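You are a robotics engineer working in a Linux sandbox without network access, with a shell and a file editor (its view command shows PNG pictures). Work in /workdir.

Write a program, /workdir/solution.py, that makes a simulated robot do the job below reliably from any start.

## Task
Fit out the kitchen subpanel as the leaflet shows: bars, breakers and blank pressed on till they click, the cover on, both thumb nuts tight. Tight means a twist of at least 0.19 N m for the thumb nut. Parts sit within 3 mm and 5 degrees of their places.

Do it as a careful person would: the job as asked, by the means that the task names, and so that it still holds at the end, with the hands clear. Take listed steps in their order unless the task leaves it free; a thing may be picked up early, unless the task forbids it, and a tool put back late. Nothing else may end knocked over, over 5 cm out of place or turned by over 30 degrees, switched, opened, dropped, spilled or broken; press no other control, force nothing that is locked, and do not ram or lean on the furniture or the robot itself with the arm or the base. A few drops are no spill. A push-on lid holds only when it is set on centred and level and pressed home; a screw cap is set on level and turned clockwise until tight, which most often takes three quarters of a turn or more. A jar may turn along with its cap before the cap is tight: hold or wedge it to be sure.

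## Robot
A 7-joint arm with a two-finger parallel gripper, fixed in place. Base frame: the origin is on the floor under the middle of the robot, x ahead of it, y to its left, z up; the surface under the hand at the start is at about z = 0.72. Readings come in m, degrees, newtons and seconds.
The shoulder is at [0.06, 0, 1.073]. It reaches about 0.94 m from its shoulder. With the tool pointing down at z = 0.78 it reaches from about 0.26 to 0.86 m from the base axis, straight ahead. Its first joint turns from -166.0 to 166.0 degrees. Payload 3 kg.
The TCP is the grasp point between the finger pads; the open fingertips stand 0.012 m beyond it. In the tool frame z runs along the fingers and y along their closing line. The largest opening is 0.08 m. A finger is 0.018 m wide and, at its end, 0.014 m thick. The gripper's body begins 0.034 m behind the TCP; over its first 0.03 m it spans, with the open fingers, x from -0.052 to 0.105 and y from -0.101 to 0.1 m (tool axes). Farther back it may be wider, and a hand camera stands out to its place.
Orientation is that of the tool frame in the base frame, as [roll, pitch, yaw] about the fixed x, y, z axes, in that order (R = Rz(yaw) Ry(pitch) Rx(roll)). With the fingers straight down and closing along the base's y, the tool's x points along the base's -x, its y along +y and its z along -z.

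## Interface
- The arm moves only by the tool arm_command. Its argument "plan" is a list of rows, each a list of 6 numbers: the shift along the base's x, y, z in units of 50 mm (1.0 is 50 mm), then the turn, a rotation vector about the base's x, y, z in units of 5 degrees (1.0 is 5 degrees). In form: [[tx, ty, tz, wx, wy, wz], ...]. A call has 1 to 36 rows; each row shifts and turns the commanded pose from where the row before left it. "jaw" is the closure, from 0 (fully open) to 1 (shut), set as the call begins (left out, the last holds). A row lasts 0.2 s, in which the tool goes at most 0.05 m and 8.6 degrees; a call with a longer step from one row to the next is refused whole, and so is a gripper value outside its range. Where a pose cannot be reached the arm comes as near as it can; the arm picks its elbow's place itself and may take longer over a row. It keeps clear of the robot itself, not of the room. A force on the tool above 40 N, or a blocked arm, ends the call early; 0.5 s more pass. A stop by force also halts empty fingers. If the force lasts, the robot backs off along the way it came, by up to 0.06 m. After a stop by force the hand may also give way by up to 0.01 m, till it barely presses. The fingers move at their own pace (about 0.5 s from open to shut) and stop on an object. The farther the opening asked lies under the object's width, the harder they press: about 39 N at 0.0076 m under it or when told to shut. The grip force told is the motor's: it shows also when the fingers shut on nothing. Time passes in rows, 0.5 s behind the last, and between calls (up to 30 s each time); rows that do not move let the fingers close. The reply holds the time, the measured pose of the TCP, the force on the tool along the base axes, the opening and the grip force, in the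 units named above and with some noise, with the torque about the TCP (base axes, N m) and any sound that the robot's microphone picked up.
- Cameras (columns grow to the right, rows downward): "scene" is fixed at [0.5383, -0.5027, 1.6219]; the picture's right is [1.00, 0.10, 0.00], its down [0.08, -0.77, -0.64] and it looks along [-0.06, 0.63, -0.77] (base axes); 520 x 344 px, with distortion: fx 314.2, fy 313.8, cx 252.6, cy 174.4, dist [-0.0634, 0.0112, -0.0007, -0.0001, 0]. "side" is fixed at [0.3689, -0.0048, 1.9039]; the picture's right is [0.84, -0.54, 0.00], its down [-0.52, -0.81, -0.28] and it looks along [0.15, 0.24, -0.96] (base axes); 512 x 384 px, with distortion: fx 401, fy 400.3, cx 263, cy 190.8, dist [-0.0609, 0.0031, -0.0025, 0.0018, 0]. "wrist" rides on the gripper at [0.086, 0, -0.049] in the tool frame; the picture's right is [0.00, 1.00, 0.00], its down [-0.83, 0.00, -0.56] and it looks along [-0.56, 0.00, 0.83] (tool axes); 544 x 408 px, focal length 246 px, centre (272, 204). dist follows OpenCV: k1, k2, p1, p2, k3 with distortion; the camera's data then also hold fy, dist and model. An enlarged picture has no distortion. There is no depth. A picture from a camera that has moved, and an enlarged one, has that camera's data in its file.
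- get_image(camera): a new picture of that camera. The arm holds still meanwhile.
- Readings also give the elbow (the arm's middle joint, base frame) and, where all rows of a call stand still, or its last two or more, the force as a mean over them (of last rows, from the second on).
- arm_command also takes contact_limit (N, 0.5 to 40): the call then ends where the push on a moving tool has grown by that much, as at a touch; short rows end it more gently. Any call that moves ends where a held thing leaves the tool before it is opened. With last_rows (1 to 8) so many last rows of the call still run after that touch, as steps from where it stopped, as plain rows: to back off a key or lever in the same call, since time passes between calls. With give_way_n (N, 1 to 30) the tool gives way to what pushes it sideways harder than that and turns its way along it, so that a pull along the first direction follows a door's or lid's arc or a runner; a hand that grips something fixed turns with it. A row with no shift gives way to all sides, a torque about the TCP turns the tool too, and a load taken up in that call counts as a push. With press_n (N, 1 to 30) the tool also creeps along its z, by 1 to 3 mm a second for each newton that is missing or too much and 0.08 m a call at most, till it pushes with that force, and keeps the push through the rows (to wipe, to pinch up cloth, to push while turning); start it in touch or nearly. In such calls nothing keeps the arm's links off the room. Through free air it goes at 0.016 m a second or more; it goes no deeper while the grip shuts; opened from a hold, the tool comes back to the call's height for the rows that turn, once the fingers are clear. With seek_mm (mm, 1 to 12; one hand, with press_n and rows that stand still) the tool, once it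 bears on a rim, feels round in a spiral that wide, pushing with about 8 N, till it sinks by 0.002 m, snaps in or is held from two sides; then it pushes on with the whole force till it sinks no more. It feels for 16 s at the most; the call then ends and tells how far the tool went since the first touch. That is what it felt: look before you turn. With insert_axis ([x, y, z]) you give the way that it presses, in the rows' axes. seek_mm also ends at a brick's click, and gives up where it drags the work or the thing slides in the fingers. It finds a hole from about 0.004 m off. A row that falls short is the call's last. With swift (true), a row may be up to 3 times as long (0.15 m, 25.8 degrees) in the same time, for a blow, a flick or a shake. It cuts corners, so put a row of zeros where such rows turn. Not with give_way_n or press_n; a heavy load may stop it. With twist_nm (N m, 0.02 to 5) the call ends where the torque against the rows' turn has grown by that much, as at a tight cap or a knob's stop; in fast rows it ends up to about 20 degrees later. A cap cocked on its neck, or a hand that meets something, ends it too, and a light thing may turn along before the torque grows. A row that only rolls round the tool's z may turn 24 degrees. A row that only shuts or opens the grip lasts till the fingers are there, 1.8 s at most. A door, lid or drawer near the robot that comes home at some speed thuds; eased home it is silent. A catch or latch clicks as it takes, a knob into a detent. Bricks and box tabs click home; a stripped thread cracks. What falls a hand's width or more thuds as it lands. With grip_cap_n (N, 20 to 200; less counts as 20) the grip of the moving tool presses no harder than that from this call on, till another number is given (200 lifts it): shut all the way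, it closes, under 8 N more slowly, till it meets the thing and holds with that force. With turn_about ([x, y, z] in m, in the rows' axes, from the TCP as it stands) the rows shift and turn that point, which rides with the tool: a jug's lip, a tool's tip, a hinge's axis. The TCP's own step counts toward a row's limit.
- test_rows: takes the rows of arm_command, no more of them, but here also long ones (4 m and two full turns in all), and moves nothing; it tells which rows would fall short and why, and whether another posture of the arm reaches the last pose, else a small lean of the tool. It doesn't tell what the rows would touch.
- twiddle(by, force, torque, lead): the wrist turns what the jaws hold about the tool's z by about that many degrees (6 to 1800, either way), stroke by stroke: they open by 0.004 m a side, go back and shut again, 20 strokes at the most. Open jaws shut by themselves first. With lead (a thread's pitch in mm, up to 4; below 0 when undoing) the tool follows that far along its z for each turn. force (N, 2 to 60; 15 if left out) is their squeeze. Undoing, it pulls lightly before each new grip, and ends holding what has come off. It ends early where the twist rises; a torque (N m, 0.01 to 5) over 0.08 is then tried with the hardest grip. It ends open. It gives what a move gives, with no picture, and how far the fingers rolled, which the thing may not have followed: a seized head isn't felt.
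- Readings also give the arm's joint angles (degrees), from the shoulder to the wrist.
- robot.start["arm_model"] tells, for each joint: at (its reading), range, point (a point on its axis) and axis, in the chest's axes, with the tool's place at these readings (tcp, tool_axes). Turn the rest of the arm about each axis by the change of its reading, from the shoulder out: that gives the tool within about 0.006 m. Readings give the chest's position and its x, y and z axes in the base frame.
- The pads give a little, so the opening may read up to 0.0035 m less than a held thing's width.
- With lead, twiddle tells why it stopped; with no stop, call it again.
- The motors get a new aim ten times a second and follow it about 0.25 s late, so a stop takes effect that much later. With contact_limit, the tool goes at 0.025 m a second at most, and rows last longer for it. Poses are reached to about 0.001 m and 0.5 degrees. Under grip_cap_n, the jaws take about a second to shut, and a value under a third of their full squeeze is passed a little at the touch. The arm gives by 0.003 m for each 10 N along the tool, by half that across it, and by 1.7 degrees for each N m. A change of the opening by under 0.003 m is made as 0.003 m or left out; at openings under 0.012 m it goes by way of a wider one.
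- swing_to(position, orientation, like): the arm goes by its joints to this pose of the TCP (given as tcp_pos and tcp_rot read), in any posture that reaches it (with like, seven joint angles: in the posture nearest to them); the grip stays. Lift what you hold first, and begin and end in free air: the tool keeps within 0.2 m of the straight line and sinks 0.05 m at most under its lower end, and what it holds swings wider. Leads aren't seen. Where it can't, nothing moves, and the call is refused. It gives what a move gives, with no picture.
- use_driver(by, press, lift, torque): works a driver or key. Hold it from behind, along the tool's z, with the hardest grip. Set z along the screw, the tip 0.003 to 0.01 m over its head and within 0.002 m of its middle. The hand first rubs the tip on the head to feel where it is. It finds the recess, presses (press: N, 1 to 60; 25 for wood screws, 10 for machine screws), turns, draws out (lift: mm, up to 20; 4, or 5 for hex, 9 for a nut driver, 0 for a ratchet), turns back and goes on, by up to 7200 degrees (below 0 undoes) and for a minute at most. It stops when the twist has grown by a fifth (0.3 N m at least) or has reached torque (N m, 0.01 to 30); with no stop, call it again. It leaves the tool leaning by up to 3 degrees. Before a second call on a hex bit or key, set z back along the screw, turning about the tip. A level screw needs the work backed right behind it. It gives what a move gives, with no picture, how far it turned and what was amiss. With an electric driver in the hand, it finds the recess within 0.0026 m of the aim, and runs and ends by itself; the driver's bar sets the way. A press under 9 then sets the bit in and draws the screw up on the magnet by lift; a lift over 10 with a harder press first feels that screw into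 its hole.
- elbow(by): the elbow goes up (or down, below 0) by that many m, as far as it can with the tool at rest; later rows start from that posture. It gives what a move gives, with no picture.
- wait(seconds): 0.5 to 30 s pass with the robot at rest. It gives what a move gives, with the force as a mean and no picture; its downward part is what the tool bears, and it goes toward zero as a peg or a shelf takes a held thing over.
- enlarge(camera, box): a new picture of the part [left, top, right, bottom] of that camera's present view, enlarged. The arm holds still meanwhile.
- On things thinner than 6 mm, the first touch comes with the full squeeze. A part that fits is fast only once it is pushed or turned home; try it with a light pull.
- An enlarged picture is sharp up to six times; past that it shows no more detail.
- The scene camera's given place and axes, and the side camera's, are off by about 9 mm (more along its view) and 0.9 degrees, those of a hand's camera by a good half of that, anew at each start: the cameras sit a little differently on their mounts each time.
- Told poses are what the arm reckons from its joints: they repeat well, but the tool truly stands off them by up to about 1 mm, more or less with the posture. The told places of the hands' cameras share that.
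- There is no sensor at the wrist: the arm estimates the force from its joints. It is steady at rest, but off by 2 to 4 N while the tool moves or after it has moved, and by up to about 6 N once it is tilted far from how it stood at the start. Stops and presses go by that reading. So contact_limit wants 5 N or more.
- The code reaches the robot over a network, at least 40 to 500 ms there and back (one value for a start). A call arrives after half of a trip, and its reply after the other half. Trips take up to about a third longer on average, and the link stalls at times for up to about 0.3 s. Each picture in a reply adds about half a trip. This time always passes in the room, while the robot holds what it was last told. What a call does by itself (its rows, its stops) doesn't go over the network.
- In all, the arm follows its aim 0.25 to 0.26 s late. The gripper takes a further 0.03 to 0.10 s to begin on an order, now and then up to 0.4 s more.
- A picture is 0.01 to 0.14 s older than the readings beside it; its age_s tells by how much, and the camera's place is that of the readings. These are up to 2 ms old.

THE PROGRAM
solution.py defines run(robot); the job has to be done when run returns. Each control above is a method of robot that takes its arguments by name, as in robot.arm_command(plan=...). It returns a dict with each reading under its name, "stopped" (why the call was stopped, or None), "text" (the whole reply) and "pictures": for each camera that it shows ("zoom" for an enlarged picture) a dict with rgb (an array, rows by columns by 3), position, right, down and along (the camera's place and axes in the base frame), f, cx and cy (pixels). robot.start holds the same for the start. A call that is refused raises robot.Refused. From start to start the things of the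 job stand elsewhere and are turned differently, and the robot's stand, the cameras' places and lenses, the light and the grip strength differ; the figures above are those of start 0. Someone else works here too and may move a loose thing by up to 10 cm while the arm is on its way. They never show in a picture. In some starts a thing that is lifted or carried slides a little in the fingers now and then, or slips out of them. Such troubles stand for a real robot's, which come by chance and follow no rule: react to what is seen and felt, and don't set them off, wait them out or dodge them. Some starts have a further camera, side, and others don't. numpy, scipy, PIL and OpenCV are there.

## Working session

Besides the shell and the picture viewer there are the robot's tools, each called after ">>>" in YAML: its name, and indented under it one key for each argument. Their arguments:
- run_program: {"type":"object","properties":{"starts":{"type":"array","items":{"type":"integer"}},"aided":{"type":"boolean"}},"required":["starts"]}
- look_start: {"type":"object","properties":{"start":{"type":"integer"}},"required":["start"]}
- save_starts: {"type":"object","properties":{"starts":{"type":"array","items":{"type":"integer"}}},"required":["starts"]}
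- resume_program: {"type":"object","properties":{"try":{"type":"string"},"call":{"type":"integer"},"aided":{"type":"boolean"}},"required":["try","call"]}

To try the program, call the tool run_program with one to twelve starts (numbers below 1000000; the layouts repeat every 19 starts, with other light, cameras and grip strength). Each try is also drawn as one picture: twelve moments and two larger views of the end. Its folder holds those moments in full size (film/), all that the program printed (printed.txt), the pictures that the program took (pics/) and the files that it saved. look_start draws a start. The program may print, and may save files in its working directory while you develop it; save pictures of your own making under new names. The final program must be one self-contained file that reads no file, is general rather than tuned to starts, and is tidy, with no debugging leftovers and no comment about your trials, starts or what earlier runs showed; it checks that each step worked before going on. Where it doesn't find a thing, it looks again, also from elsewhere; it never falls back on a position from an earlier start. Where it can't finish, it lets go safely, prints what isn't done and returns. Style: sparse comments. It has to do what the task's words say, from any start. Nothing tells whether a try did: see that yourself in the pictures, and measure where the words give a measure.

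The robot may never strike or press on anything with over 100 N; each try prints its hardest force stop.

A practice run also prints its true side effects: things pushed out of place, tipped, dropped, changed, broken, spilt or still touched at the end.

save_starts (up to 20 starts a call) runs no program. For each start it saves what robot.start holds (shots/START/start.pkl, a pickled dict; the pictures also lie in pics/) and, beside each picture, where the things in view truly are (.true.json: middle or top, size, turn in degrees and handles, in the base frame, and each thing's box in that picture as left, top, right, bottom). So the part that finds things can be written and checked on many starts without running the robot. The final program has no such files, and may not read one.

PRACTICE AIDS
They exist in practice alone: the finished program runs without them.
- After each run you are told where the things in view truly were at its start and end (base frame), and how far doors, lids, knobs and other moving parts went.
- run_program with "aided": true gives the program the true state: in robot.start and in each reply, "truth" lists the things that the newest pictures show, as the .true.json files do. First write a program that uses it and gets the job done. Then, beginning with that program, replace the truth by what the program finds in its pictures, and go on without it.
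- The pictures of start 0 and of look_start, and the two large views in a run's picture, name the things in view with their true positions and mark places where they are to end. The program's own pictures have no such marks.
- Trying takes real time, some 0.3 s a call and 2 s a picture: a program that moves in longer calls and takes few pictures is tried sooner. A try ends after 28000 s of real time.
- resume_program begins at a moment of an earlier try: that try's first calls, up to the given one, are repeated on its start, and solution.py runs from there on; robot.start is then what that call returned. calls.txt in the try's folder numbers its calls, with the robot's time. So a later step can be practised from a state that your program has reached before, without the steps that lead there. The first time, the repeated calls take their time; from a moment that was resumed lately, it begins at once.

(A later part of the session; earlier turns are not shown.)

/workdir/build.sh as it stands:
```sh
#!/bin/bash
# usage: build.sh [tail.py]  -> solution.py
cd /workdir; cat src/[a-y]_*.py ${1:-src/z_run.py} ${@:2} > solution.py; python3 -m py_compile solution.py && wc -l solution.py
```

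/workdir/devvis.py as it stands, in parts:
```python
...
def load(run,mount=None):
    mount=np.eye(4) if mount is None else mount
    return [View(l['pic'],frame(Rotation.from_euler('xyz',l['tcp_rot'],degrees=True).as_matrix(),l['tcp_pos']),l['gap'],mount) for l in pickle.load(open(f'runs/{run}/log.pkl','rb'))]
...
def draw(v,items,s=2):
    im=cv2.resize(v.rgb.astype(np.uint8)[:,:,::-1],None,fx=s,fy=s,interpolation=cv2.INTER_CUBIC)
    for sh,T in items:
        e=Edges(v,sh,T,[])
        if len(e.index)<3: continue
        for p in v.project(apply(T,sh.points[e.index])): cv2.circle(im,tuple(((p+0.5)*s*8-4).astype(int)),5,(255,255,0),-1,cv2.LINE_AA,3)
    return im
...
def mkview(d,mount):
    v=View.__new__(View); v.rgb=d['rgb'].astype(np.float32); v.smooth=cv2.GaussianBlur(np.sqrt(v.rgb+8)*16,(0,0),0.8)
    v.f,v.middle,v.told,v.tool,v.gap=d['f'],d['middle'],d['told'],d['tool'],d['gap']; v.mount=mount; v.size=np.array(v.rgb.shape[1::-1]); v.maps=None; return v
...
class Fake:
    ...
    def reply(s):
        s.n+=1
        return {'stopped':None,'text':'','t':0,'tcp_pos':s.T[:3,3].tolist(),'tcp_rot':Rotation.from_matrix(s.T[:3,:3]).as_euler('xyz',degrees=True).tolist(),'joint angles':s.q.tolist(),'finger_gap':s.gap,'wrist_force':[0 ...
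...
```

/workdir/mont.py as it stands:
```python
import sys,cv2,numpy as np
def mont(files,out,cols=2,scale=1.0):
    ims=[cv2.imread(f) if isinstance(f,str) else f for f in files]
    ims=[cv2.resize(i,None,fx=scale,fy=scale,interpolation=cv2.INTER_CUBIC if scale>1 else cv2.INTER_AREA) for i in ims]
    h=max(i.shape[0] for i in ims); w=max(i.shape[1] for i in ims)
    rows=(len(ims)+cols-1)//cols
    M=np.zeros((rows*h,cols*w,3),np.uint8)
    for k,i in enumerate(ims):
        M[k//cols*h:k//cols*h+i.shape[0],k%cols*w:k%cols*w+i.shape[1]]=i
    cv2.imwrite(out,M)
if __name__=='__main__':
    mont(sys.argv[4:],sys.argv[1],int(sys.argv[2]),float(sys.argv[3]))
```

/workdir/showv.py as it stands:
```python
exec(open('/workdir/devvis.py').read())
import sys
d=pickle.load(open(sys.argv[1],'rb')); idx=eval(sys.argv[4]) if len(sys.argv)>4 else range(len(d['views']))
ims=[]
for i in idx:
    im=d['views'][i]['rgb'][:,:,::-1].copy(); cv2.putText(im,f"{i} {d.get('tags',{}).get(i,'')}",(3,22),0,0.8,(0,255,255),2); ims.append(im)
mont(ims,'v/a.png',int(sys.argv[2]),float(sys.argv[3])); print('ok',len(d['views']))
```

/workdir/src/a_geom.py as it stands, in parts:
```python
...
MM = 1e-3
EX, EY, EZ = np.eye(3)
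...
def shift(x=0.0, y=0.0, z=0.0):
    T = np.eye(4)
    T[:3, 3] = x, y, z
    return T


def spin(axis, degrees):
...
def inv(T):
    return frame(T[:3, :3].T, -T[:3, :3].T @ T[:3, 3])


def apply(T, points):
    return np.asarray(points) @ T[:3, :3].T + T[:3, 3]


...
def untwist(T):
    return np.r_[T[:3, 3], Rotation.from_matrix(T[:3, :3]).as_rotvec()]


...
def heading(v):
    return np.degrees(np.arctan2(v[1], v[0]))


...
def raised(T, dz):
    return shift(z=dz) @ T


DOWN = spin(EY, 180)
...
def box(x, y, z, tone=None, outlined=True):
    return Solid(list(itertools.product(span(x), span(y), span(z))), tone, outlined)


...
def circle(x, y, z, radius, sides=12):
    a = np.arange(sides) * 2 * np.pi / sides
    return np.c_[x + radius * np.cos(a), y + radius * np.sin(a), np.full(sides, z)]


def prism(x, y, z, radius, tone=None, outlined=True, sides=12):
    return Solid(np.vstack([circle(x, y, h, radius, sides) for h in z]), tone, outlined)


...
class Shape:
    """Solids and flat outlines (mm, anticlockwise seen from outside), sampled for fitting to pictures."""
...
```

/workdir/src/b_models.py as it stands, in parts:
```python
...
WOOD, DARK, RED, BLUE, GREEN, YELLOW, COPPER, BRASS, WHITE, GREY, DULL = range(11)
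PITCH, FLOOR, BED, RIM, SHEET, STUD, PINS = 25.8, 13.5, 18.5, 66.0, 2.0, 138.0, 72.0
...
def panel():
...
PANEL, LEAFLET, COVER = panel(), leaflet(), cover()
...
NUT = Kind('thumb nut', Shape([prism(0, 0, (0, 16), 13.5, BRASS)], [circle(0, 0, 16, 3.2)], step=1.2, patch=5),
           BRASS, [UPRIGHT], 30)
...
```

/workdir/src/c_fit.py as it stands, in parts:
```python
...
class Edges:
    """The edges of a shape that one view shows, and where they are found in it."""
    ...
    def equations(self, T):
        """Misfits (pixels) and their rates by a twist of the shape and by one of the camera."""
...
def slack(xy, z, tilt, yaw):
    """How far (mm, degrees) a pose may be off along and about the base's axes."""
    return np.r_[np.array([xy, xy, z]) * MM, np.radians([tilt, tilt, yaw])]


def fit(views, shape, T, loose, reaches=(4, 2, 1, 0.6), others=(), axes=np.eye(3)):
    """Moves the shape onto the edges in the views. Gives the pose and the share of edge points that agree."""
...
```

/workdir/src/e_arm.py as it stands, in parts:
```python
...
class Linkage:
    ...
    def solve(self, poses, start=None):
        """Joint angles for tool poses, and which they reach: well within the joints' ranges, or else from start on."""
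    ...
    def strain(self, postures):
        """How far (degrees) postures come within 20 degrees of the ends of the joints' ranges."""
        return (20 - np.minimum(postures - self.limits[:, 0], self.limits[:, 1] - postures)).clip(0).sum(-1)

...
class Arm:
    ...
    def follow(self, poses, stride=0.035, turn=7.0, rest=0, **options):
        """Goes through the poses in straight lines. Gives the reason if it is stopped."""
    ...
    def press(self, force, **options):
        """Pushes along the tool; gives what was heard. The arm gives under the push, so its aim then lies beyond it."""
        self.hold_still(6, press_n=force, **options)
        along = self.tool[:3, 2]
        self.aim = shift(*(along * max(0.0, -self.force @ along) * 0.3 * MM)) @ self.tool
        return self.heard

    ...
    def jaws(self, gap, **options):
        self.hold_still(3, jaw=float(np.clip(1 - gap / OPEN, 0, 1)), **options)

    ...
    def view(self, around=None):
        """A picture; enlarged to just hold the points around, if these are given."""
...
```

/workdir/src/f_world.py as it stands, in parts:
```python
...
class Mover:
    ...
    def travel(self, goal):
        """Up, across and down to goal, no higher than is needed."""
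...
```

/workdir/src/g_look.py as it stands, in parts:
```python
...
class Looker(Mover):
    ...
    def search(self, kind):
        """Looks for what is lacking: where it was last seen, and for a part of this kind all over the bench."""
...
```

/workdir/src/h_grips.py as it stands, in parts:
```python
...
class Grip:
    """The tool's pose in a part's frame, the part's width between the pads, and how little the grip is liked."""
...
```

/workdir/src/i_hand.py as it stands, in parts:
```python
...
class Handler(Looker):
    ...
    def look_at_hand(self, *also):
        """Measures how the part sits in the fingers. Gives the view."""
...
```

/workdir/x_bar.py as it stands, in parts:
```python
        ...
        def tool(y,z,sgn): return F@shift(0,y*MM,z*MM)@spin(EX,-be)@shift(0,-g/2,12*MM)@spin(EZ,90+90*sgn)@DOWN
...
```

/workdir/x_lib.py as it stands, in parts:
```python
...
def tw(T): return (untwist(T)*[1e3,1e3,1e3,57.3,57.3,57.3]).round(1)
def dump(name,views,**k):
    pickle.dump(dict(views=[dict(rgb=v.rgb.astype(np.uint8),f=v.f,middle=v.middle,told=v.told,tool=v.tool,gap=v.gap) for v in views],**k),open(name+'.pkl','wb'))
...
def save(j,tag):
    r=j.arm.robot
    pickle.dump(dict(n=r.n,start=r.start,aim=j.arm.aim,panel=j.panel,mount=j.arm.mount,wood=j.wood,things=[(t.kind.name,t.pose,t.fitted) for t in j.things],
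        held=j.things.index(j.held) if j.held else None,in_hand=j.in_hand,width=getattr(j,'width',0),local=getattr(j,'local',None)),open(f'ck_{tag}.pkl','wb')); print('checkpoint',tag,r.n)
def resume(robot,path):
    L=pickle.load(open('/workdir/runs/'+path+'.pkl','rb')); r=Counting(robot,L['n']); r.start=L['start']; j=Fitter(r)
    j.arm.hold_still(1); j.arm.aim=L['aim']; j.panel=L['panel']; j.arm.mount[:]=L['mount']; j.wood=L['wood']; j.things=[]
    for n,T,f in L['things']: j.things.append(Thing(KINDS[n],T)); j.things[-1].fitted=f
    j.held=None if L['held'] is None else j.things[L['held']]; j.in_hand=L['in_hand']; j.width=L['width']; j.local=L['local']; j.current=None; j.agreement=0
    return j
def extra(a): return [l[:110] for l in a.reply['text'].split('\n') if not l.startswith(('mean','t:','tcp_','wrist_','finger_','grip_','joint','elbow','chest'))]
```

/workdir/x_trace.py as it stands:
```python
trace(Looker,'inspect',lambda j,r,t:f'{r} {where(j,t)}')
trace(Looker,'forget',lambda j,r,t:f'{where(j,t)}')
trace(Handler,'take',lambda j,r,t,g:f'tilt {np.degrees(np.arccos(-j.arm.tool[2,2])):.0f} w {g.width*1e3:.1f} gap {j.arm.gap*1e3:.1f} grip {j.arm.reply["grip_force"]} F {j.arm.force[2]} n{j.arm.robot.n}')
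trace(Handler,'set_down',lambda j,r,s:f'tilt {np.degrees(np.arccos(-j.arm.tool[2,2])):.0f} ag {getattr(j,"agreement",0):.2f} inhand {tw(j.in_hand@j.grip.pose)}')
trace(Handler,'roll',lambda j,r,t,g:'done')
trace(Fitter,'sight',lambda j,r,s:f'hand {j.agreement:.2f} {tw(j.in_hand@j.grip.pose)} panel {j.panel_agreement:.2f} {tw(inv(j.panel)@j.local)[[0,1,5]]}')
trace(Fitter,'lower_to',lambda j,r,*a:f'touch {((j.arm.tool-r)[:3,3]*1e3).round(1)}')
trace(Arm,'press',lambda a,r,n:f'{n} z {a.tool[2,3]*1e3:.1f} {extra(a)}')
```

>>> resume_program:
  try: "020_start0"
  call: 573

```text
start 0: the program ran to its end; ended at 964 s after 46 calls; force stops 0; side effects: sub nut0 is still touched; picture: runs/021_start0/film.png
truly, at the start (base frame, m): subpanel cover middle [0.798, 0.002, 0.737], turned -57.0 degrees; neutral bar middle [0.277, 0.646, 0.728], turned -178.0 degrees; ground bar middle [0.174, 0.471, 0.728], turned -140.0 degrees; double breaker middle [0.545, 0.647, 0.745], turned -55.0 degrees; red breaker middle [0.62, 0.386, 0.754], turned 37.0 degrees; blue breaker middle [0.455, 0.519, 0.732], turned 157.0 degrees; yellow breaker middle [0.375, 0.183, 0.732], turned -106.0 degrees; yellow breaker middle [0.573, 0.489, 0.732], turned 165.0 degrees; red breaker middle [0.133, 0.593, 0.732], turned 142.0 degrees; blue breaker middle [0.256, 0.349, 0.732], turned -147.0 degrees; thumb nut middle [0.188, 0.385, 0.728], turned 110.0 degrees; thumb nut middle [0.53, 0.075, 0.728], turned -146.0 degrees; filler blank middle [0.368, 0.381, 0.732], turned 126.0 degrees
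truly, at the end (base frame, m): subpanel cover middle [0.544, 0.262, 0.805], turned 135.0 degrees; neutral bar middle [0.595, 0.312, 0.746], turned 135.0 degrees; double breaker middle [0.481, 0.325, 0.776], turned -45.0 degrees; red breaker middle [0.508, 0.298, 0.776], turned -45.0 degrees; blue breaker middle [0.526, 0.28, 0.776], turned -45.0 degrees; yellow breaker middle [0.563, 0.243, 0.776], turned -45.0 degrees; yellow breaker middle [0.581, 0.225, 0.776], turned -45.0 degrees; red breaker middle [0.599, 0.207, 0.776], turned -45.0 degrees; blue breaker middle [0.617, 0.189, 0.776], turned -45.0 degrees; thumb nut middle [0.188, 0.385, 0.784], turned 102.0 degrees; thumb nut middle [0.53, 0.075, 0.728], turned -146.0 degrees; filler blank middle [0.368, 0.381, 0.732], turned 126.0 degrees
1] cover [-1.5  1.2 24.7  0.2  0.3 -0.6] 0.8223844282238443
 before [ 2.9 -0.  20.   0.  -0.1  0.2]
 after [ 3.3 -0.2 14.4 -0.5  0.1  0.3] stopped in row 8: the force on the tool changed by as much as was asked; the commanded pose now lies on the row's line, as far along as the tool got [ 0.4 -1.  -1.5]
  press 10 z 813.1 ['the tool went since the first touch: [-0.0023, 0.0026, -0.0129]', 'stops so far: 1', 'stopped in row 6: it sank and bears again, or is held from two sides; the commanded pose is now the measured o']
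['the tool went since the first touch: [-0.0023, 0.0026, -0.0129]', 'stops so far: 1', 'stopped in row 6: it sank and bears again, or is held from two sides; the commanded pose is now the measured o']
 seek [-0.4  0.3  1.4 -0.2  0.1 -0.1] [ 1.14 -0.99  2.75]
sag [ 1.  -0.7 -1.6  0.1 -0.3  0. ] cover [ 0.8  1.1 30.5 -0.   0.4 -0.2] 0.8374384236453202
 before [-0.8  2.7 19.9 -0.3  0.1  0.1]
 after [-0.6  1.9  1.2 -0.2  0.1 -0. ] stopped in row 16: the force on the tool changed by as much as was asked; the commanded pose now lies on the row's line, as far along as the tool got [-0.3 -1.6 -2.3]
sag [ 0.8 -0.4 -0.6  0.1  0.3 -0. ] cover [ 0.2  2.4 29.3  0.   0.1 -0. ] 0.8284313725490197
 before [ 0.2  0.1 20.7 -0.3  0.   0.9]
 after [-0.7 -0.2 13.6 -0.7  0.5  0.7] stopped in row 8: the force on the tool changed by as much as was asked; the commanded pose now lies on the row's line, as far along as the tool got [ 1.  -0.7 -3.9]
  press 10 z 813.0 ['the tool went since the first touch: [0.0, 0.0006, -0.0086]', 'stops so far: 1', 'stopped in row 6: it sank and bears again, or is held from two sides; the commanded pose is now the measured o']
['the tool went since the first touch: [0.0, 0.0006, -0.0086]', 'stops so far: 1', 'stopped in row 6: it sank and bears again, or is held from two sides; the commanded pose is now the measured o']
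 seek [-0.5  1.   1.3 -0.1  0.1  0.3] [ 1.11 -0.6   1.48]
sag [ 0.7 -0.7 -1.2  0.  -0.2  0.1] cover [ 0.1  1.8 30.3 -0.1  0.4  0.1] 0.8839506172839506
 before [-0.5 -0.4 19.8 -0.1 -0.   0.1]
 after [ 0.3  0.5  1.3 -0.2  0.1  0.1] stopped in row 17: the force on the tool changed by as much as was asked; the commanded pose now lies on the row's line, as far along as the tool got [-0.3 -0.2 -2.2]
seated [-0.1 -0.4  2.   0.1  0.2  0.2] 0.8414948453608248
checkpoint 10 609
  inspect True thu [-340. -164.] rest0
  take tilt 0 w 26.6 gap 24.3 grip 38.5 F -0.3 n619
grip [  0.    0.   17.  178.5  23.5  -0. ]
checkpoint nut 619
```

```bash
cd /workdir; cat > x_nut.py <<'E'
def st(a,j,tag): print(tag,'z',round((a.tool[2,3]-j.ground)*1e3-17,1),'yaw',round(heading((inv(j.panel)@a.tool)[:3,1]),1),'F',a.force,'M',a.reply['wrist_torque'],'gap',a.gap,extra(a))
def run(robot):
    j=resume(robot,'021_start0/ck_nut'); a=j.arm; V=[]; r=a.robot
    j.grip=Grip(inv(j.in_hand),26.6,0,True)
    stud=j.panel@shift(-STUD*MM,0,0)
    tools=[stud@spin(EZ,y)@shift(z=.095+.017)@DOWN for y in (0,180)]
    q,ok=j.linkage.solve(tools); print(q,ok)
    T=tools[int(np.argmin([j.linkage.strain(x) for x in q]))]
    j.travel(raised(T,.02)); V.append(j.look_at_hand(apply(stud,box(30,30,(66,80)).corners))); print(j.agreement,tw(j.in_hand@j.grip.pose))
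    off=(a.tool@j.in_hand)[:3,3]-a.tool[:3,3]; print(off); T=shift(-off[0],-off[1])@T
    a.follow([raised(T,-.008)],rest=2); V.append(j.look_at_hand(apply(stud,box(30,30,(66,80)).corners)))
    a.follow([raised(T,-.028)],stride=.0015,contact_limit=6); st(a,j,'touch'); V.append(j.view(apply(stud,box(30,30,(66,100)).corners)))
    a.press(6); st(a,j,'press'); save(j,'on')
    for i in range(3):
        a.follow([a.aim@spin(EZ,40)],twist_nm=.25,press_n=5); st(a,j,'turn')
        a.jaws(.031); a.follow([a.aim@spin(EZ,-40)],turn=20); V.append(j.view(apply(stud,box(30,30,(66,100)).corners))); a.jaws(0); st(a,j,'shut')
    dump('nut',V,panel=j.panel,mount=a.mount,in_hand=j.in_hand)
E
./build.sh x_lib.py x_trace.py x_nut.py
```

```text
1666 solution.py
```

>>> resume_program:
  try: "021_start0"
  call: 619

```text
start 0: the program ran to its end; ended at 998 s after 24 calls; force stops 0; side effects: sub nut0 is still touched; picture: runs/022_start0/film.png
truly, at the start (base frame, m): subpanel cover middle [0.798, 0.002, 0.737], turned -57.0 degrees; neutral bar middle [0.277, 0.646, 0.728], turned -178.0 degrees; ground bar middle [0.174, 0.471, 0.728], turned -140.0 degrees; double breaker middle [0.545, 0.647, 0.745], turned -55.0 degrees; red breaker middle [0.62, 0.386, 0.754], turned 37.0 degrees; blue breaker middle [0.455, 0.519, 0.732], turned 157.0 degrees; yellow breaker middle [0.375, 0.183, 0.732], turned -106.0 degrees; yellow breaker middle [0.573, 0.489, 0.732], turned 165.0 degrees; red breaker middle [0.133, 0.593, 0.732], turned 142.0 degrees; blue breaker middle [0.256, 0.349, 0.732], turned -147.0 degrees; thumb nut middle [0.188, 0.385, 0.728], turned 110.0 degrees; thumb nut middle [0.53, 0.075, 0.728], turned -146.0 degrees; filler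 blank middle [0.368, 0.381, 0.732], turned 126.0 degrees
truly, at the end (base frame, m): subpanel cover middle [0.545, 0.262, 0.806], turned 135.0 degrees; double breaker middle [0.481, 0.325, 0.777], turned -46.0 degrees; red breaker middle [0.508, 0.298, 0.776], turned -45.0 degrees; blue breaker middle [0.526, 0.28, 0.776], turned -45.0 degrees; yellow breaker middle [0.563, 0.243, 0.776], turned -45.0 degrees; yellow breaker middle [0.581, 0.225, 0.776], turned -45.0 degrees; red breaker middle [0.599, 0.207, 0.776], turned -45.0 degrees; blue breaker middle [0.617, 0.189, 0.776], turned -45.0 degrees; thumb nut middle [0.447, 0.359, 0.805], turned 70.0 degrees; thumb nut middle [0.53, 0.075, 0.728], turned -146.0 degrees; filler blank middle [0.368, 0.381, 0.732], turned 126.0 degrees; subpanel leaflet middle [0.825, 0.511, 0.853], turned -53.0 degrees
[[ 42.8103  20.3661   0.0057 131.8756   0.0085  27.7921  87.7127]
 [ 42.803   20.3758   0.0047 131.8587   0.0093  27.7993 -92.2962]] [ True  True]
0.7272727272727273 [-0.3  0.2  0.8  0.5  0.8  0.1]
[ 0.      0.0001 -0.0178]
touch z 76.6 yaw 89.9 F [-0.5  2.3 -0.3] M [0.07, -0.1, 0.03] gap 0.0243 ['stops so far: 1', 'stopped in row 10: the force on the tool changed by as much as was asked; the commanded pose now lies on the r']
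  press 6 z 813.6 ['stops so far: 1']
press z 76.6 yaw 89.9 F [-2.34  0.59  5.84] M [0.04, -0.06, 0.03] gap 0.0243 ['stops so far: 1']
checkpoint on 628
turn z 76.5 yaw 50.2 F [2.5 1.4 5.5] M [0.07, -0.08, 0.16] gap 0.0243 ['stops so far: 1']
shut z 73.5 yaw 90.0 F [ 1.48  1.68 -0.49] M [-0.09, 0.04, -0.01] gap 0.0246 ['stops so far: 1']
turn z 73.4 yaw 53.8 F [1.1 0.3 0.5] M [-0.09, 0.01, 0.15] gap 0.0246 ['heard: pop', 'stops so far: 1', 'stopped in row 6: the torque grew by the amount asked; the commanded pose is now the measured one']
shut z 73.3 yaw 93.7 F [-0.89 -1.38  0.77] M [-0.02, -0.08, 0.05] gap 0.0246 ['stops so far: 1']
turn z 73.2 yaw 53.6 F [-2.  -1.2  4.5] M [-0.08, 0.04, 0.06] gap 0.0246 ['stops so far: 1']
shut z 71.0 yaw 93.6 F [0.37 0.74 1.2 ] M [-0.14, 0.02, 0.1] gap 0.0246 ['stops so far: 1']
```

```bash
cd /workdir; python3 showv.py runs/022_start0/nut.pkl 3 1.0; cut -c1-330 runs/022_start0/log.txt | tail -19
```

```text
ok 6
(625, 'enlarge', {'camera': 'wrist', 'box': [178, 196, 374, 343]}, {'t': None, 'tcp_pos': None, 'tcp_rot': None, 'joint angles': None, 'wrist_force': None, 'finger_gap': None, 'stopped': None}, [])
(626, 'arm_command', {'plan': 14, 'contact_limit': 6}, {'t': 976.3, 'tcp_pos': [0.4468, 0.3589, 0.8136], 'tcp_rot': [179.9, -0.1, 135.0], 'joint angles': [43.1, 23.1, -0.3, 131.5, 0.6, 25.3, 87.4], 'wrist_force': [-0.5, 2.3, -0.3], 'finger_gap': 0.0243, 'stopped': "stopped in row 10: the force on the tool changed by as much as w
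(627, 'enlarge', {'camera': 'wrist', 'box': [160, 212, 384, 380]}, {'t': None, 'tcp_pos': None, 'tcp_rot': None, 'joint angles': None, 'wrist_force': None, 'finger_gap': None, 'stopped': None}, [])
(628, 'arm_command', {'plan': 6, 'press_n': 6}, {'t': 978.3, 'tcp_pos': [0.4468, 0.3589, 0.8136], 'tcp_rot': [179.9, -0.1, 135.0], 'joint angles': [43.1, 23.1, -0.3, 131.5, 0.6, 25.3, 87.4], 'wrist_force': [-2.5, 0.4, 6.4], 'finger_gap': 0.0243, 'stopped': None}, [])
(629, 'arm_command', {'plan': 6, 'twist_nm': 0.25, 'press_n': 5}, {'t': 980.9, 'tcp_pos': [0.4473, 0.3591, 0.8135], 'tcp_rot': [-179.9, -0.3, 95.3], 'joint angles': [54.4, 23.6, -10.6, 131.2, 10.4, 25.8, 120.0], 'wrist_force': [2.5, 1.4, 5.5], 'finger_gap': 0.0243, 'stopped': None}, [])
(630, 'arm_command', {'plan': 3, 'jaw': 0.6125}, {'t': 982.8, 'tcp_pos': [0.4473, 0.3591, 0.8135], 'tcp_rot': [-179.9, -0.3, 95.4], 'joint angles': [54.7, 23.6, -10.8, 131.2, 10.6, 25.8, 119.8], 'wrist_force': [0.3, -0.7, 0.1], 'finger_gap': 0.0314, 'stopped': None}, [])
(631, 'arm_command', {'plan': 2}, {'t': 983.8, 'tcp_pos': [0.447, 0.3582, 0.8104], 'tcp_rot': [-179.9, 0.1, 135.2], 'joint angles': [50.0, 23.6, -6.5, 131.3, 5.8, 25.4, 83.5], 'wrist_force': [0.3, 0.5, -0.8], 'finger_gap': 0.0314, 'stopped': None}, [])
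(632, 'enlarge', {'camera': 'wrist', 'box': [158, 215, 389, 389]}, {'t': None, 'tcp_pos': None, 'tcp_rot': None, 'joint angles': None, 'wrist_force': None, 'finger_gap': None, 'stopped': None}, [])
(633, 'arm_command', {'plan': 3, 'jaw': 1.0}, {'t': 985.5, 'tcp_pos': [0.4475, 0.3584, 0.8105], 'tcp_rot': [180.0, 0.1, 135.1], 'joint angles': [50.0, 23.7, -6.5, 131.2, 5.9, 25.4, 83.6], 'wrist_force': [2.0, 2.0, -0.6], 'finger_gap': 0.0246, 'stopped': None}, [])
(634, 'arm_command', {'plan': 6, 'twist_nm': 0.25, 'press_n': 5}, {'t': 987.5, 'tcp_pos': [0.4473, 0.3583, 0.8104], 'tcp_rot': [180.0, 0.1, 98.9], 'joint angles': [57.4, 24.2, -13.3, 131.1, 12.3, 25.8, 115.1], 'wrist_force': [1.1, 0.3, 0.5], 'finger_gap': 0.0246, 'stopped': 'stopped in row 6: the torque grew by the amount asked;
(635, 'arm_command', {'plan': 3, 'jaw': 0.6125}, {'t': 988.9, 'tcp_pos': [0.4464, 0.359, 0.8108], 'tcp_rot': [-180.0, 0.1, 99.1], 'joint angles': [57.5, 24.2, -13.3, 131.1, 12.3, 25.8, 115.1], 'wrist_force': [-2.7, 2.3, 1.4], 'finger_gap': 0.0301, 'stopped': None}, [])
(636, 'arm_command', {'plan': 3}, {'t': 990.1, 'tcp_pos': [0.4476, 0.3587, 0.8103], 'tcp_rot': [-179.9, 0.0, 139.0], 'joint angles': [52.6, 23.9, -8.9, 131.1, 8.2, 25.7, 78.0], 'wrist_force': [-0.1, -1.1, 0.6], 'finger_gap': 0.0304, 'stopped': None}, [])
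(637, 'enlarge', {'camera': 'wrist', 'box': [157, 212, 395, 390]}, {'t': None, 'tcp_pos': None, 'tcp_rot': None, 'joint angles': None, 'wrist_force': None, 'finger_gap': None, 'stopped': None}, [])
(638, 'arm_command', {'plan': 3, 'jaw': 1.0}, {'t': 991.7, 'tcp_pos': [0.4474, 0.3586, 0.8103], 'tcp_rot': [-179.8, 0.0, 138.8], 'joint angles': [52.6, 23.9, -8.9, 131.1, 8.3, 25.7, 78.2], 'wrist_force': [-1.1, -1.6, 0.6], 'finger_gap': 0.0246, 'stopped': None}, [])
(639, 'arm_command', {'plan': 6, 'twist_nm': 0.25, 'press_n': 5}, {'t': 993.5, 'tcp_pos': [0.4474, 0.3586, 0.8102], 'tcp_rot': [-179.9, 0.0, 98.7], 'joint angles': [60.6, 24.7, -16.3, 130.8, 15.4, 26.3, 113.2], 'wrist_force': [-2.0, -1.2, 4.5], 'finger_gap': 0.0246, 'stopped': None}, [])
(640, 'arm_command', {'plan': 3, 'jaw': 0.6125}, {'t': 995.2, 'tcp_pos': [0.4467, 0.3593, 0.8106], 'tcp_rot': [-179.9, 0.0, 98.9], 'joint angles': [60.7, 24.6, -16.2, 130.9, 15.4, 26.3, 113.1], 'wrist_force': [-3.1, 1.7, 0.6], 'finger_gap': 0.0301, 'stopped': None}, [])
(641, 'arm_command', {'plan': 3}, {'t': 996.4, 'tcp_pos': [0.448, 0.3582, 0.8082], 'tcp_rot': [-179.9, 0.1, 139.0], 'joint angles': [52.1, 24.2, -8.6, 131.0, 7.9, 25.3, 78.1], 'wrist_force': [0.6, 0.8, 1.1], 'finger_gap': 0.0304, 'stopped': None}, [])
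(642, 'enlarge', {'camera': 'wrist', 'box': [155, 214, 398, 396]}, {'t': None, 'tcp_pos': None, 'tcp_rot': None, 'joint angles': None, 'wrist_force': None, 'finger_gap': None, 'stopped': None}, [])
(643, 'arm_command', {'plan': 3, 'jaw': 1.0}, {'t': 998.1, 'tcp_pos': [0.4478, 0.3582, 0.808], 'tcp_rot': [-179.9, 0.1, 138.7], 'joint angles': [52.2, 24.2, -8.6, 131.1, 8.0, 25.3, 78.4], 'wrist_force': [0.3, 0.6, 1.1], 'finger_gap': 0.0246, 'stopped': None}, [])
```

View /workdir/v/a.png

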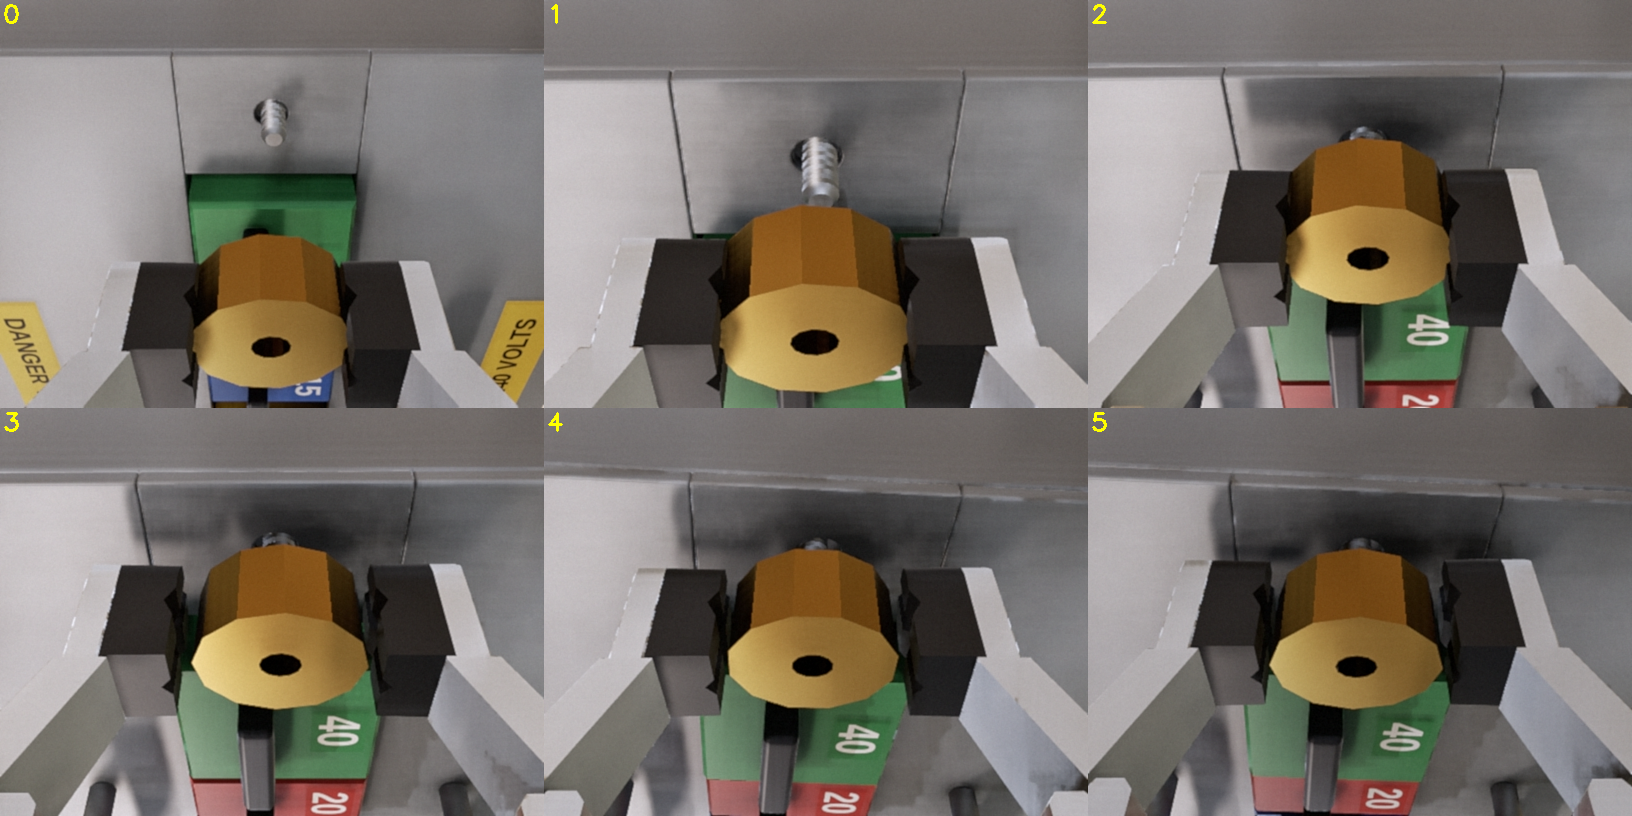

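```bash
cd /workdir; cat > x_nut.py <<'E'
def st(a,j,tag): print(tag,'tip',round((a.tool[2,3]-j.ground)*1e3-12,1),'F',a.force,'M',a.reply['wrist_torque'],'gap',a.gap,a.heard,(a.reply['stopped'] or '')[:30])
def run(robot):
    j=resume(robot,'021_start0/ck_nut'); a=j.arm; V=[]; r=a.robot
    j.grip=Grip(inv(j.in_hand),26.6,0,True)
    stud=j.panel@shift(-STUD*MM,0,0)
    T=stud@spin(EZ,180)@shift(z=.095+.017)@DOWN
    j.travel(T); V.append(j.look_at_hand(apply(stud,box(30,30,(66,80)).corners))); print(j.agreement,tw(j.in_hand@j.grip.pose))
    off=(a.tool@j.in_hand)[:3,3]-a.tool[:3,3]; T=shift(-off[0],-off[1])@T
    a.follow([raised(T,-.01)],rest=1)
    a.follow([raised(T,-.022)],stride=.0015,contact_limit=6); st(a,j,'touch')
    a.follow([a.aim@spin(EZ,20)],twist_nm=.25,press_n=4); st(a,j,'turn')
    base=stud@spin(EZ,180)@shift(z=.0825+.012)@DOWN
    def look():
        v=j.view(apply(stud,box(22,22,(66,96)).corners)); V.append(v); best=(None,0)
        for z in (.071,.076):
            for yaw in (0,10,20):
                best=max(best,fit([v],NUT.shape,stud@shift(z=z)@spin(EZ,yaw),slack(1,5,.3,10),(3,2,1,.6)),key=lambda f:f[1])
        print('nut',tw(inv(stud)@best[0]),round(best[1],2))
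    a.jaws(.032); a.follow([base]); look()
    for i in range(40):
        a.follow([base@spin(EZ,-45)],turn=20,jaw=1-.032/.08); 
        a.jaws(0)
        s=a.follow([base@spin(EZ,45)],turn=12,twist_nm=.25)
        if i%4==0 or s or a.heard: st(a,j,f'{i} yaw {untwist(inv(base)@a.tool)[5]*57.3:.0f}')
        a.jaws(.032)
        if i%8==7 or s: a.follow([base],turn=20); look()
        if s: break
    save(j,'run')
    dump('nut',V,panel=j.panel,mount=a.mount,in_hand=j.in_hand)
E
./build.sh x_lib.py x_trace.py x_nut.py
```

```text
1678 solution.py
```

>>> resume_program:
  try: "021_start0"
  call: 619

```text
start 0: the program ran to its end; ended at 1256 s after 181 calls; force stops 0; side effects: none; picture: runs/023_start0/film.png
truly, at the start (base frame, m): subpanel cover middle [0.798, 0.002, 0.737], turned -57.0 degrees; neutral bar middle [0.277, 0.646, 0.728], turned -178.0 degrees; ground bar middle [0.174, 0.471, 0.728], turned -140.0 degrees; double breaker middle [0.545, 0.647, 0.745], turned -55.0 degrees; red breaker middle [0.62, 0.386, 0.754], turned 37.0 degrees; blue breaker middle [0.455, 0.519, 0.732], turned 157.0 degrees; yellow breaker middle [0.375, 0.183, 0.732], turned -106.0 degrees; yellow breaker middle [0.573, 0.489, 0.732], turned 165.0 degrees; red breaker middle [0.133, 0.593, 0.732], turned 142.0 degrees; blue breaker middle [0.256, 0.349, 0.732], turned -147.0 degrees; thumb nut middle [0.188, 0.385, 0.728], turned 110.0 degrees; thumb nut middle [0.53, 0.075, 0.728], turned -146.0 degrees; filler blank middle [0.368, 0.381, 0.732], turned 126.0 degrees
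truly, at the end (base frame, m): subpanel cover middle [0.544, 0.262, 0.805], turned 135.0 degrees; double breaker middle [0.481, 0.325, 0.776], turned -45.0 degrees; red breaker middle [0.508, 0.298, 0.776], turned -45.0 degrees; blue breaker middle [0.526, 0.28, 0.776], turned -45.0 degrees; yellow breaker middle [0.563, 0.243, 0.776], turned -45.0 degrees; yellow breaker middle [0.581, 0.225, 0.776], turned -45.0 degrees; red breaker middle [0.599, 0.207, 0.776], turned -45.0 degrees; blue breaker middle [0.617, 0.189, 0.776], turned -45.0 degrees; thumb nut middle [0.53, 0.075, 0.728], turned -146.0 degrees; filler blank middle [0.348, 0.419, 0.732], turned 99.0 degrees; subpanel leaflet middle [0.825, 0.511, 0.853], turned -53.0 degrees
0.7222222222222222 [ 3.   0.2 -1.1  0.4  2.6  0. ]
touch tip 85.2 F [-0.8  1.   1. ] M [-0.17, -0.08, 0.09] gap 0.0243  stopped in row 6: the force on
turn tip 85.2 F [ 0.5 -1.   5.3] M [-0.07, -0.03, 0.05] gap 0.0243  
nut [ 0.   0.1 77.1  0.   0.  -0.3] 0.48
0 yaw 45 tip 81.0 F [ 0.9  0.  -0.4] M [-0.04, 0.13, 0.0] gap 0.0  
4 yaw 45 tip 81.0 F [ 0.  -1.1  0.2] M [0.09, -0.05, -0.03] gap 0.0  
nut [-0.  -0.1 76.9  0.   0.   9.2] 0.17
8 yaw 45 tip 80.9 F [ 0.2 -0.5  0.7] M [-0.11, 0.01, 0.08] gap 0.0  
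12 yaw 45 tip 81.2 F [ 0.   0.2 -0.2] M [-0.11, 0.04, -0.04] gap 0.0  
nut [ 0.  -0.1 70.9  0.  -0.  19.9] 0.19
16 yaw 45 tip 80.9 F [ 0.5 -0.2 -0.7] M [0.0, 0.1, 0.05] gap 0.0  
20 yaw 45 tip 81.0 F [-0.8  0.7  0.2] M [0.01, 0.07, 0.05] gap 0.0  
nut [ 0.  -0.  70.9 -0.  -0.  -0.8] 0.18
24 yaw 45 tip 80.8 F [-1.1 -0.3  1.3] M [-0.01, -0.01, -0.04] gap 0.0  
28 yaw 45 tip 81.0 F [ 0.4 -1.   1.6] M [-0.01, -0.04, 0.03] gap 0.0  
nut [-0.  -0.1 70.9  0.  -0.   0.2] 0.17
32 yaw 45 tip 81.1 F [-0.5 -0.2  0.9] M [-0.09, 0.03, -0.07] gap 0.0  
36 yaw 45 tip 81.1 F [-0.1 -0.3 -0.3] M [0.05, -0.01, 0.03] gap 0.0  
nut [-0.  -0.  76.1  0.   0.   9.1] 0.16
checkpoint run 800
```

```bash
cd /workdir; python3 showv.py runs/023_start0/nut.pkl 3 0.8 "0,1,2"; cut -c1-300 runs/023_start0/log.txt | head -16
```

```text
ok 7
(620, 'arm_command', {'plan': 1}, {'t': 964.8, 'tcp_pos': [0.1893, 0.3851, 0.7918], 'tcp_rot': [-179.8, 0.1, 35.0], 'joint angles': [73.5, 14.6, -1.5, 153.7, 2.9, 11.6, -145.8], 'wrist_force': [0.0, 0.5, -0.3], 'finger_gap': 0.0243, 'stopped': None}, [])
(621, 'arm_command', {'plan': 2}, {'t': 966.0, 'tcp_pos': [0.1891, 0.3852, 0.8498], 'tcp_rot': [-179.8, 0.1, 35.0], 'joint angles': [73.2, 3.3, -1.7, 155.2, 0.8, 21.5, -144.2], 'wrist_force': [0.1, 1.0, -0.4], 'finger_gap': 0.0243, 'stopped': None}, [])
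(622, 'swing_to', {'position': [0.447, 0.358, 0.85], 'orientation': [179.962, 0.009, -44.918], 'like': [42.803, 17.909, 0.005, 132.066, 0.009, 30.058, -92.296]}, {'t': 968.1, 'tcp_pos': [0.4472, 0.3577, 0.8495], 'tcp_rot': [180.0, 0.0, -45.2], 'joint angles': [41.0, 18.0, 1.6, 132.1, -1.1, 30.0, -91
(623, 'arm_command', {'plan': 1}, {'t': 968.9, 'tcp_pos': [0.4471, 0.3582, 0.8322], 'tcp_rot': [180.0, -0.1, -45.0], 'joint angles': [41.0, 20.4, 1.7, 131.8, -1.4, 27.8, -91.2], 'wrist_force': [-0.5, 1.5, 0.7], 'finger_gap': 0.0243, 'stopped': None}, [])
(624, 'enlarge', {'camera': 'wrist', 'box': [170, 187, 382, 346]}, {'t': None, 'tcp_pos': None, 'tcp_rot': None, 'joint angles': None, 'wrist_force': None, 'finger_gap': None, 'stopped': None}, [])
(625, 'arm_command', {'plan': 2}, {'t': 970.2, 'tcp_pos': [0.4438, 0.3607, 0.8219], 'tcp_rot': [180.0, 0.0, -45.0], 'joint angles': [41.3, 21.8, 1.8, 131.8, -1.6, 26.5, -90.7], 'wrist_force': [-0.5, 1.3, 1.0], 'finger_gap': 0.0243, 'stopped': None}, [])
(626, 'arm_command', {'plan': 9, 'contact_limit': 6}, {'t': 972.1, 'tcp_pos': [0.4438, 0.3605, 0.8172], 'tcp_rot': [180.0, 0.0, -45.0], 'joint angles': [41.2, 22.5, 1.8, 131.6, -1.7, 25.9, -90.6], 'wrist_force': [-0.8, 1.0, 1.0], 'finger_gap': 0.0243, 'stopped': "stopped in row 6: the force on the t
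(627, 'arm_command', {'plan': 3, 'twist_nm': 0.25, 'press_n': 4}, {'t': 973.3, 'tcp_pos': [0.4439, 0.3607, 0.8172], 'tcp_rot': [-179.8, 0.0, -64.8], 'joint angles': [44.8, 22.5, -1.5, 131.7, 1.1, 25.6, -72.8], 'wrist_force': [0.5, -1.0, 5.3], 'finger_gap': 0.0243, 'stopped': None}, [])
(628, 'arm_command', {'plan': 3, 'jaw': 0.6}, {'t': 975.2, 'tcp_pos': [0.4438, 0.3605, 0.8172], 'tcp_rot': [-179.8, 0.0, -64.9], 'joint angles': [44.8, 22.4, -1.4, 131.8, 1.1, 25.7, -72.7], 'wrist_force': [-0.1, -0.2, 0.4], 'finger_gap': 0.0323, 'stopped': None}, [])
(629, 'arm_command', {'plan': 3}, {'t': 976.4, 'tcp_pos': [0.4463, 0.3581, 0.8122], 'tcp_rot': [179.9, 0.0, -44.7], 'joint angles': [39.7, 23.2, 2.8, 131.5, -2.5, 25.5, -90.7], 'wrist_force': [0.1, -1.0, -0.3], 'finger_gap': 0.0323, 'stopped': None}, [])
(630, 'enlarge', {'camera': 'wrist', 'box': [185, 229, 364, 363]}, {'t': None, 'tcp_pos': None, 'tcp_rot': None, 'joint angles': None, 'wrist_force': None, 'finger_gap': None, 'stopped': None}, [])
(631, 'arm_command', {'plan': 3, 'jaw': 0.6}, {'t': 978.0, 'tcp_pos': [0.4471, 0.3582, 0.8131], 'tcp_rot': [-179.8, -0.1, 0.1], 'joint angles': [29.4, 23.7, 12.2, 131.3, -11.2, 25.7, -129.5], 'wrist_force': [1.4, -1.2, 2.4], 'finger_gap': 0.0323, 'stopped': None}, [])
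(632, 'arm_command', {'plan': 3, 'jaw': 1.0}, {'t': 979.5, 'tcp_pos': [0.447, 0.3584, 0.8131], 'tcp_rot': [-179.9, -0.1, 0.1], 'joint angles': [29.4, 23.7, 12.2, 131.3, -11.2, 25.7, -129.4], 'wrist_force': [0.2, -0.9, 0.9], 'finger_gap': 0.0, 'stopped': None}, [])
(633, 'arm_command', {'plan': 8, 'twist_nm': 0.25}, {'t': 981.7, 'tcp_pos': [0.4468, 0.3587, 0.813], 'tcp_rot': [179.7, 0.2, -90.2], 'joint angles': [49.2, 23.3, -5.8, 131.3, 6.1, 25.7, -51.5], 'wrist_force': [0.9, 0.0, -0.4], 'finger_gap': 0.0, 'stopped': None}, [])
(634, 'arm_command', {'plan': 3, 'jaw': 0.6}, {'t': 983.1, 'tcp_pos': [0.4467, 0.3585, 0.8132], 'tcp_rot': [179.8, 0.1, -90.0], 'joint angles': [49.2, 23.2, -5.8, 131.3, 5.9, 25.7, -51.4], 'wrist_force': [0.7, -0.4, 0.3], 'finger_gap': 0.032, 'stopped': None}, [])
(635, 'arm_command', {'plan': 5, 'jaw': 0.6}, {'t': 984.7, 'tcp_pos': [0.4466, 0.3584, 0.8131], 'tcp_rot': [179.8, -0.1, 0.5], 'joint angles': [31.4, 23.6, 10.4, 131.3, -9.9, 25.9, -130.6], 'wrist_force': [-0.2, -0.5, 0.3], 'finger_gap': 0.032, 'stopped': None}, [])
```

View /workdir/v/a.png

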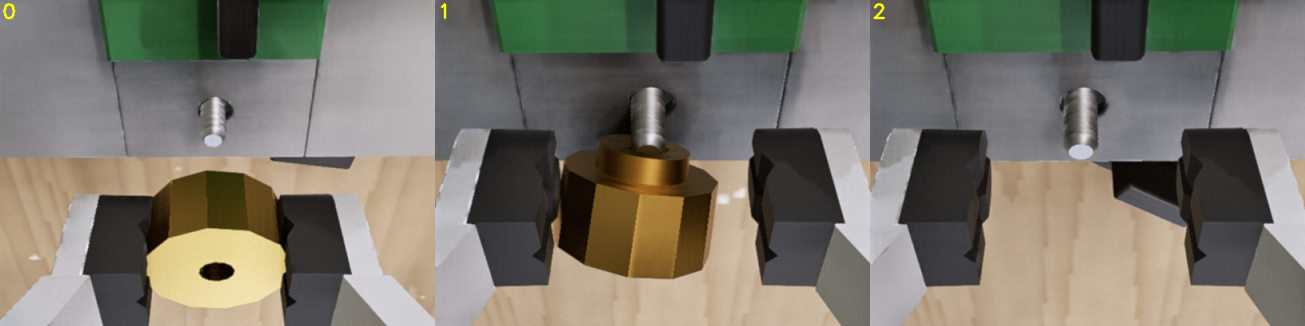

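```bash
cd /workdir; cat > t_par.py <<'E'
def parfit(mk,p,sets,its=6,reach=1.0):
    for it in range(its):
        S=mk(p); poses=[]; ags=[]
        for vs,T,sl,oth in sets:
            T,a=fit(vs,S,T,sl,(2,1,.6),oth); poses.append(T); ags.append(round(float(a),2))
        sets=[(vs,T,sl,oth) for (vs,_,sl,oth),T in zip(sets,poses)]
        keys=list(p); D=[]
        for k in keys:
            q=dict(p); q[k]+=0.01; S2=mk(q)
            D.append((S2.points-S.points)/0.01/MM if S2.points.shape==S.points.shape and abs(S2.points-S.points).max()<1e-4 else np.zeros_like(S.points))
        D=np.array(D); K=len(keys); n=K+6*len(sets); H=np.eye(n)*1e-9; g=np.zeros(n); H[:K,:K]+=np.eye(K)*20/MM**2
        for i,(vs,T,sl,oth) in enumerate(sets):
            H[K+6*i:K+6*i+6,K+6*i:K+6*i+6]+=np.diag(sl**-2.)*20
            for v in vs:
                e=Edges(v,S,T,oth); e.search(T,reach*MM); m,w,J,_=e.equations(T); A=np.zeros((len(m),n))
                A[:,:K]=np.einsum('knj,nj->nk',D[:,e.index],J[:,:3]); A[:,K+6*i:K+6*i+6]=J
                H+=A.T@(A*w[:,None]); g+=A.T@(w*m)
        x=np.linalg.solve(H,g)
        for k,dx in zip(keys,x): p[k]+=dx/MM
        print(ags,{k:round(float(v),2) for k,v in p.items()})
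    return mk(p),[s[1] for s in sets]
E
cat > t_nut.py <<'E'
exec(open('/workdir/devvis.py').read()); exec(open('t_par.py').read())
d=pickle.load(open('runs/022_start0/nut.pkl','rb')); W=[mkview(x,d['mount']) for x in d['views']]; P=d['panel']
e=pickle.load(open('runs/023_start0/nut.pkl','rb')); X=[mkview(x,e['mount']) for x in e['views']]
G=pickle.load(open('runs/021_start0/ck_nut.pkl','rb'))['in_hand']
def mk(p): return Shape([prism(0,0,(p['z0'],16),p['r'],BRASS),prism(0,0,(0,p['z0']+.5),p['c'],BRASS,sides=12)],[circle(0,0,16,p['h'])],step=1.2,patch=5)
p=dict(z0=4.5,r=13.2,c=7.5,h=3.2); S=mk(p); sets=[]
stud=P@shift(-STUD*MM)
for v,T in [(v,v.tool@G) for v in W[:3]+X[:1]]+[(v,stud@shift(z=.077)) for v in W[3:]]:
    T=max((fit([v],S,T@spin(EZ,y),slack(1.5,1.5,1,10),(3,2,1,.6)) for y in (0,10,20)),key=lambda f:f[1])[0]
    sets.append(([v],T,slack(1,1,.5,10),[]))
v=X[1]; best=max((fit([v],S,stud@shift(x=-dx*MM,z=z*MM)@spin(EY,-a)@spin(EZ,y),slack(5,5,15,10),(4,3,2,1,.6)) for a in (30,45,60) for y in (0,15) for dx in (2,6) for z in (76,80)),key=lambda f:f[1]); sets.append(([v],best[0],slack(5,5,15,10),[]))
S,poses=parfit(mk,p,sets)
for s,T in zip(sets,poses): print(tw(inv(s[0][0].tool@G)@T),tw(inv(stud)@T))
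mont([draw(s[0][0],[(S,T),(PANEL.shape,P)]) for s,T in zip(sets,poses)][:4]+[draw(W[4],[(S,poses[5])]),draw(v,[(S,poses[-1]),(PANEL.shape,P)])],'v/a.png',3,0.58)
E
python3 t_nut.py
```

```text
[0.96, 0.99, 0.99, 0.99, 0.97, 0.99, 0.99, 0.9] {'z0': 4.32, 'r': 13.2, 'c': 7.67, 'h': 3.09}
[0.99, 1.0, 1.0, 1.0, 0.98, 1.0, 0.99, 0.91] {'z0': 4.24, 'r': 13.19, 'c': 7.79, 'h': 3.08}
[1.0, 1.0, 1.0, 1.0, 0.99, 1.0, 0.99, 0.96] {'z0': 4.22, 'r': 13.19, 'c': 7.87, 'h': 3.07}
[0.99, 1.0, 1.0, 1.0, 0.99, 1.0, 0.99, 0.96] {'z0': 4.2, 'r': 13.19, 'c': 7.94, 'h': 3.08}
[0.99, 1.0, 1.0, 1.0, 0.99, 1.0, 0.99, 0.96] {'z0': 4.2, 'r': 13.2, 'c': 8.01, 'h': 3.08}
[0.99, 1.0, 1.0, 1.0, 0.99, 1.0, 0.98, 0.96] {'z0': 4.19, 'r': 13.2, 'c': 8.08, 'h': 3.08}
[ 1.07  0.11 -0.08  0.66 -0.2  22.54] [  -1.23   -0.46  115.6    -0.61   -0.98 -172.13]
[ 1.06  0.08 -0.11  0.62 -0.32 22.88] [  -1.13   -0.31   87.27   -0.78   -0.9  -171.77]
[ 1.42  0.17 -0.06  0.14  0.55 21.9 ] [  -2.25    0.9    76.37    0.64   -0.26 -173.19]
[ 0.72  0.04 -0.35  0.69 -0.29 22.27] [ 0.98  0.38 95.33  0.59 -0.25  7.22]
[   2.43   -0.23    2.66   -0.59   -0.04 -167.64] [-2.01  0.99 76.13 -0.2  -0.55 -2.65]
[   2.36    0.71    2.76   -0.48    0.02 -153.1 ] [-2.23  0.78 76.3  -0.25 -0.38 15.76]
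[   2.93    0.7     4.78   -0.52    0.01 -167.52] [-2.22  0.68 76.21 -0.23 -0.48  1.32]
[ -1.35   0.97   1.33  -1.85 -49.23  11.06] [ -0.94   1.27  76.95  -8.3  -48.3   -2.73]
```

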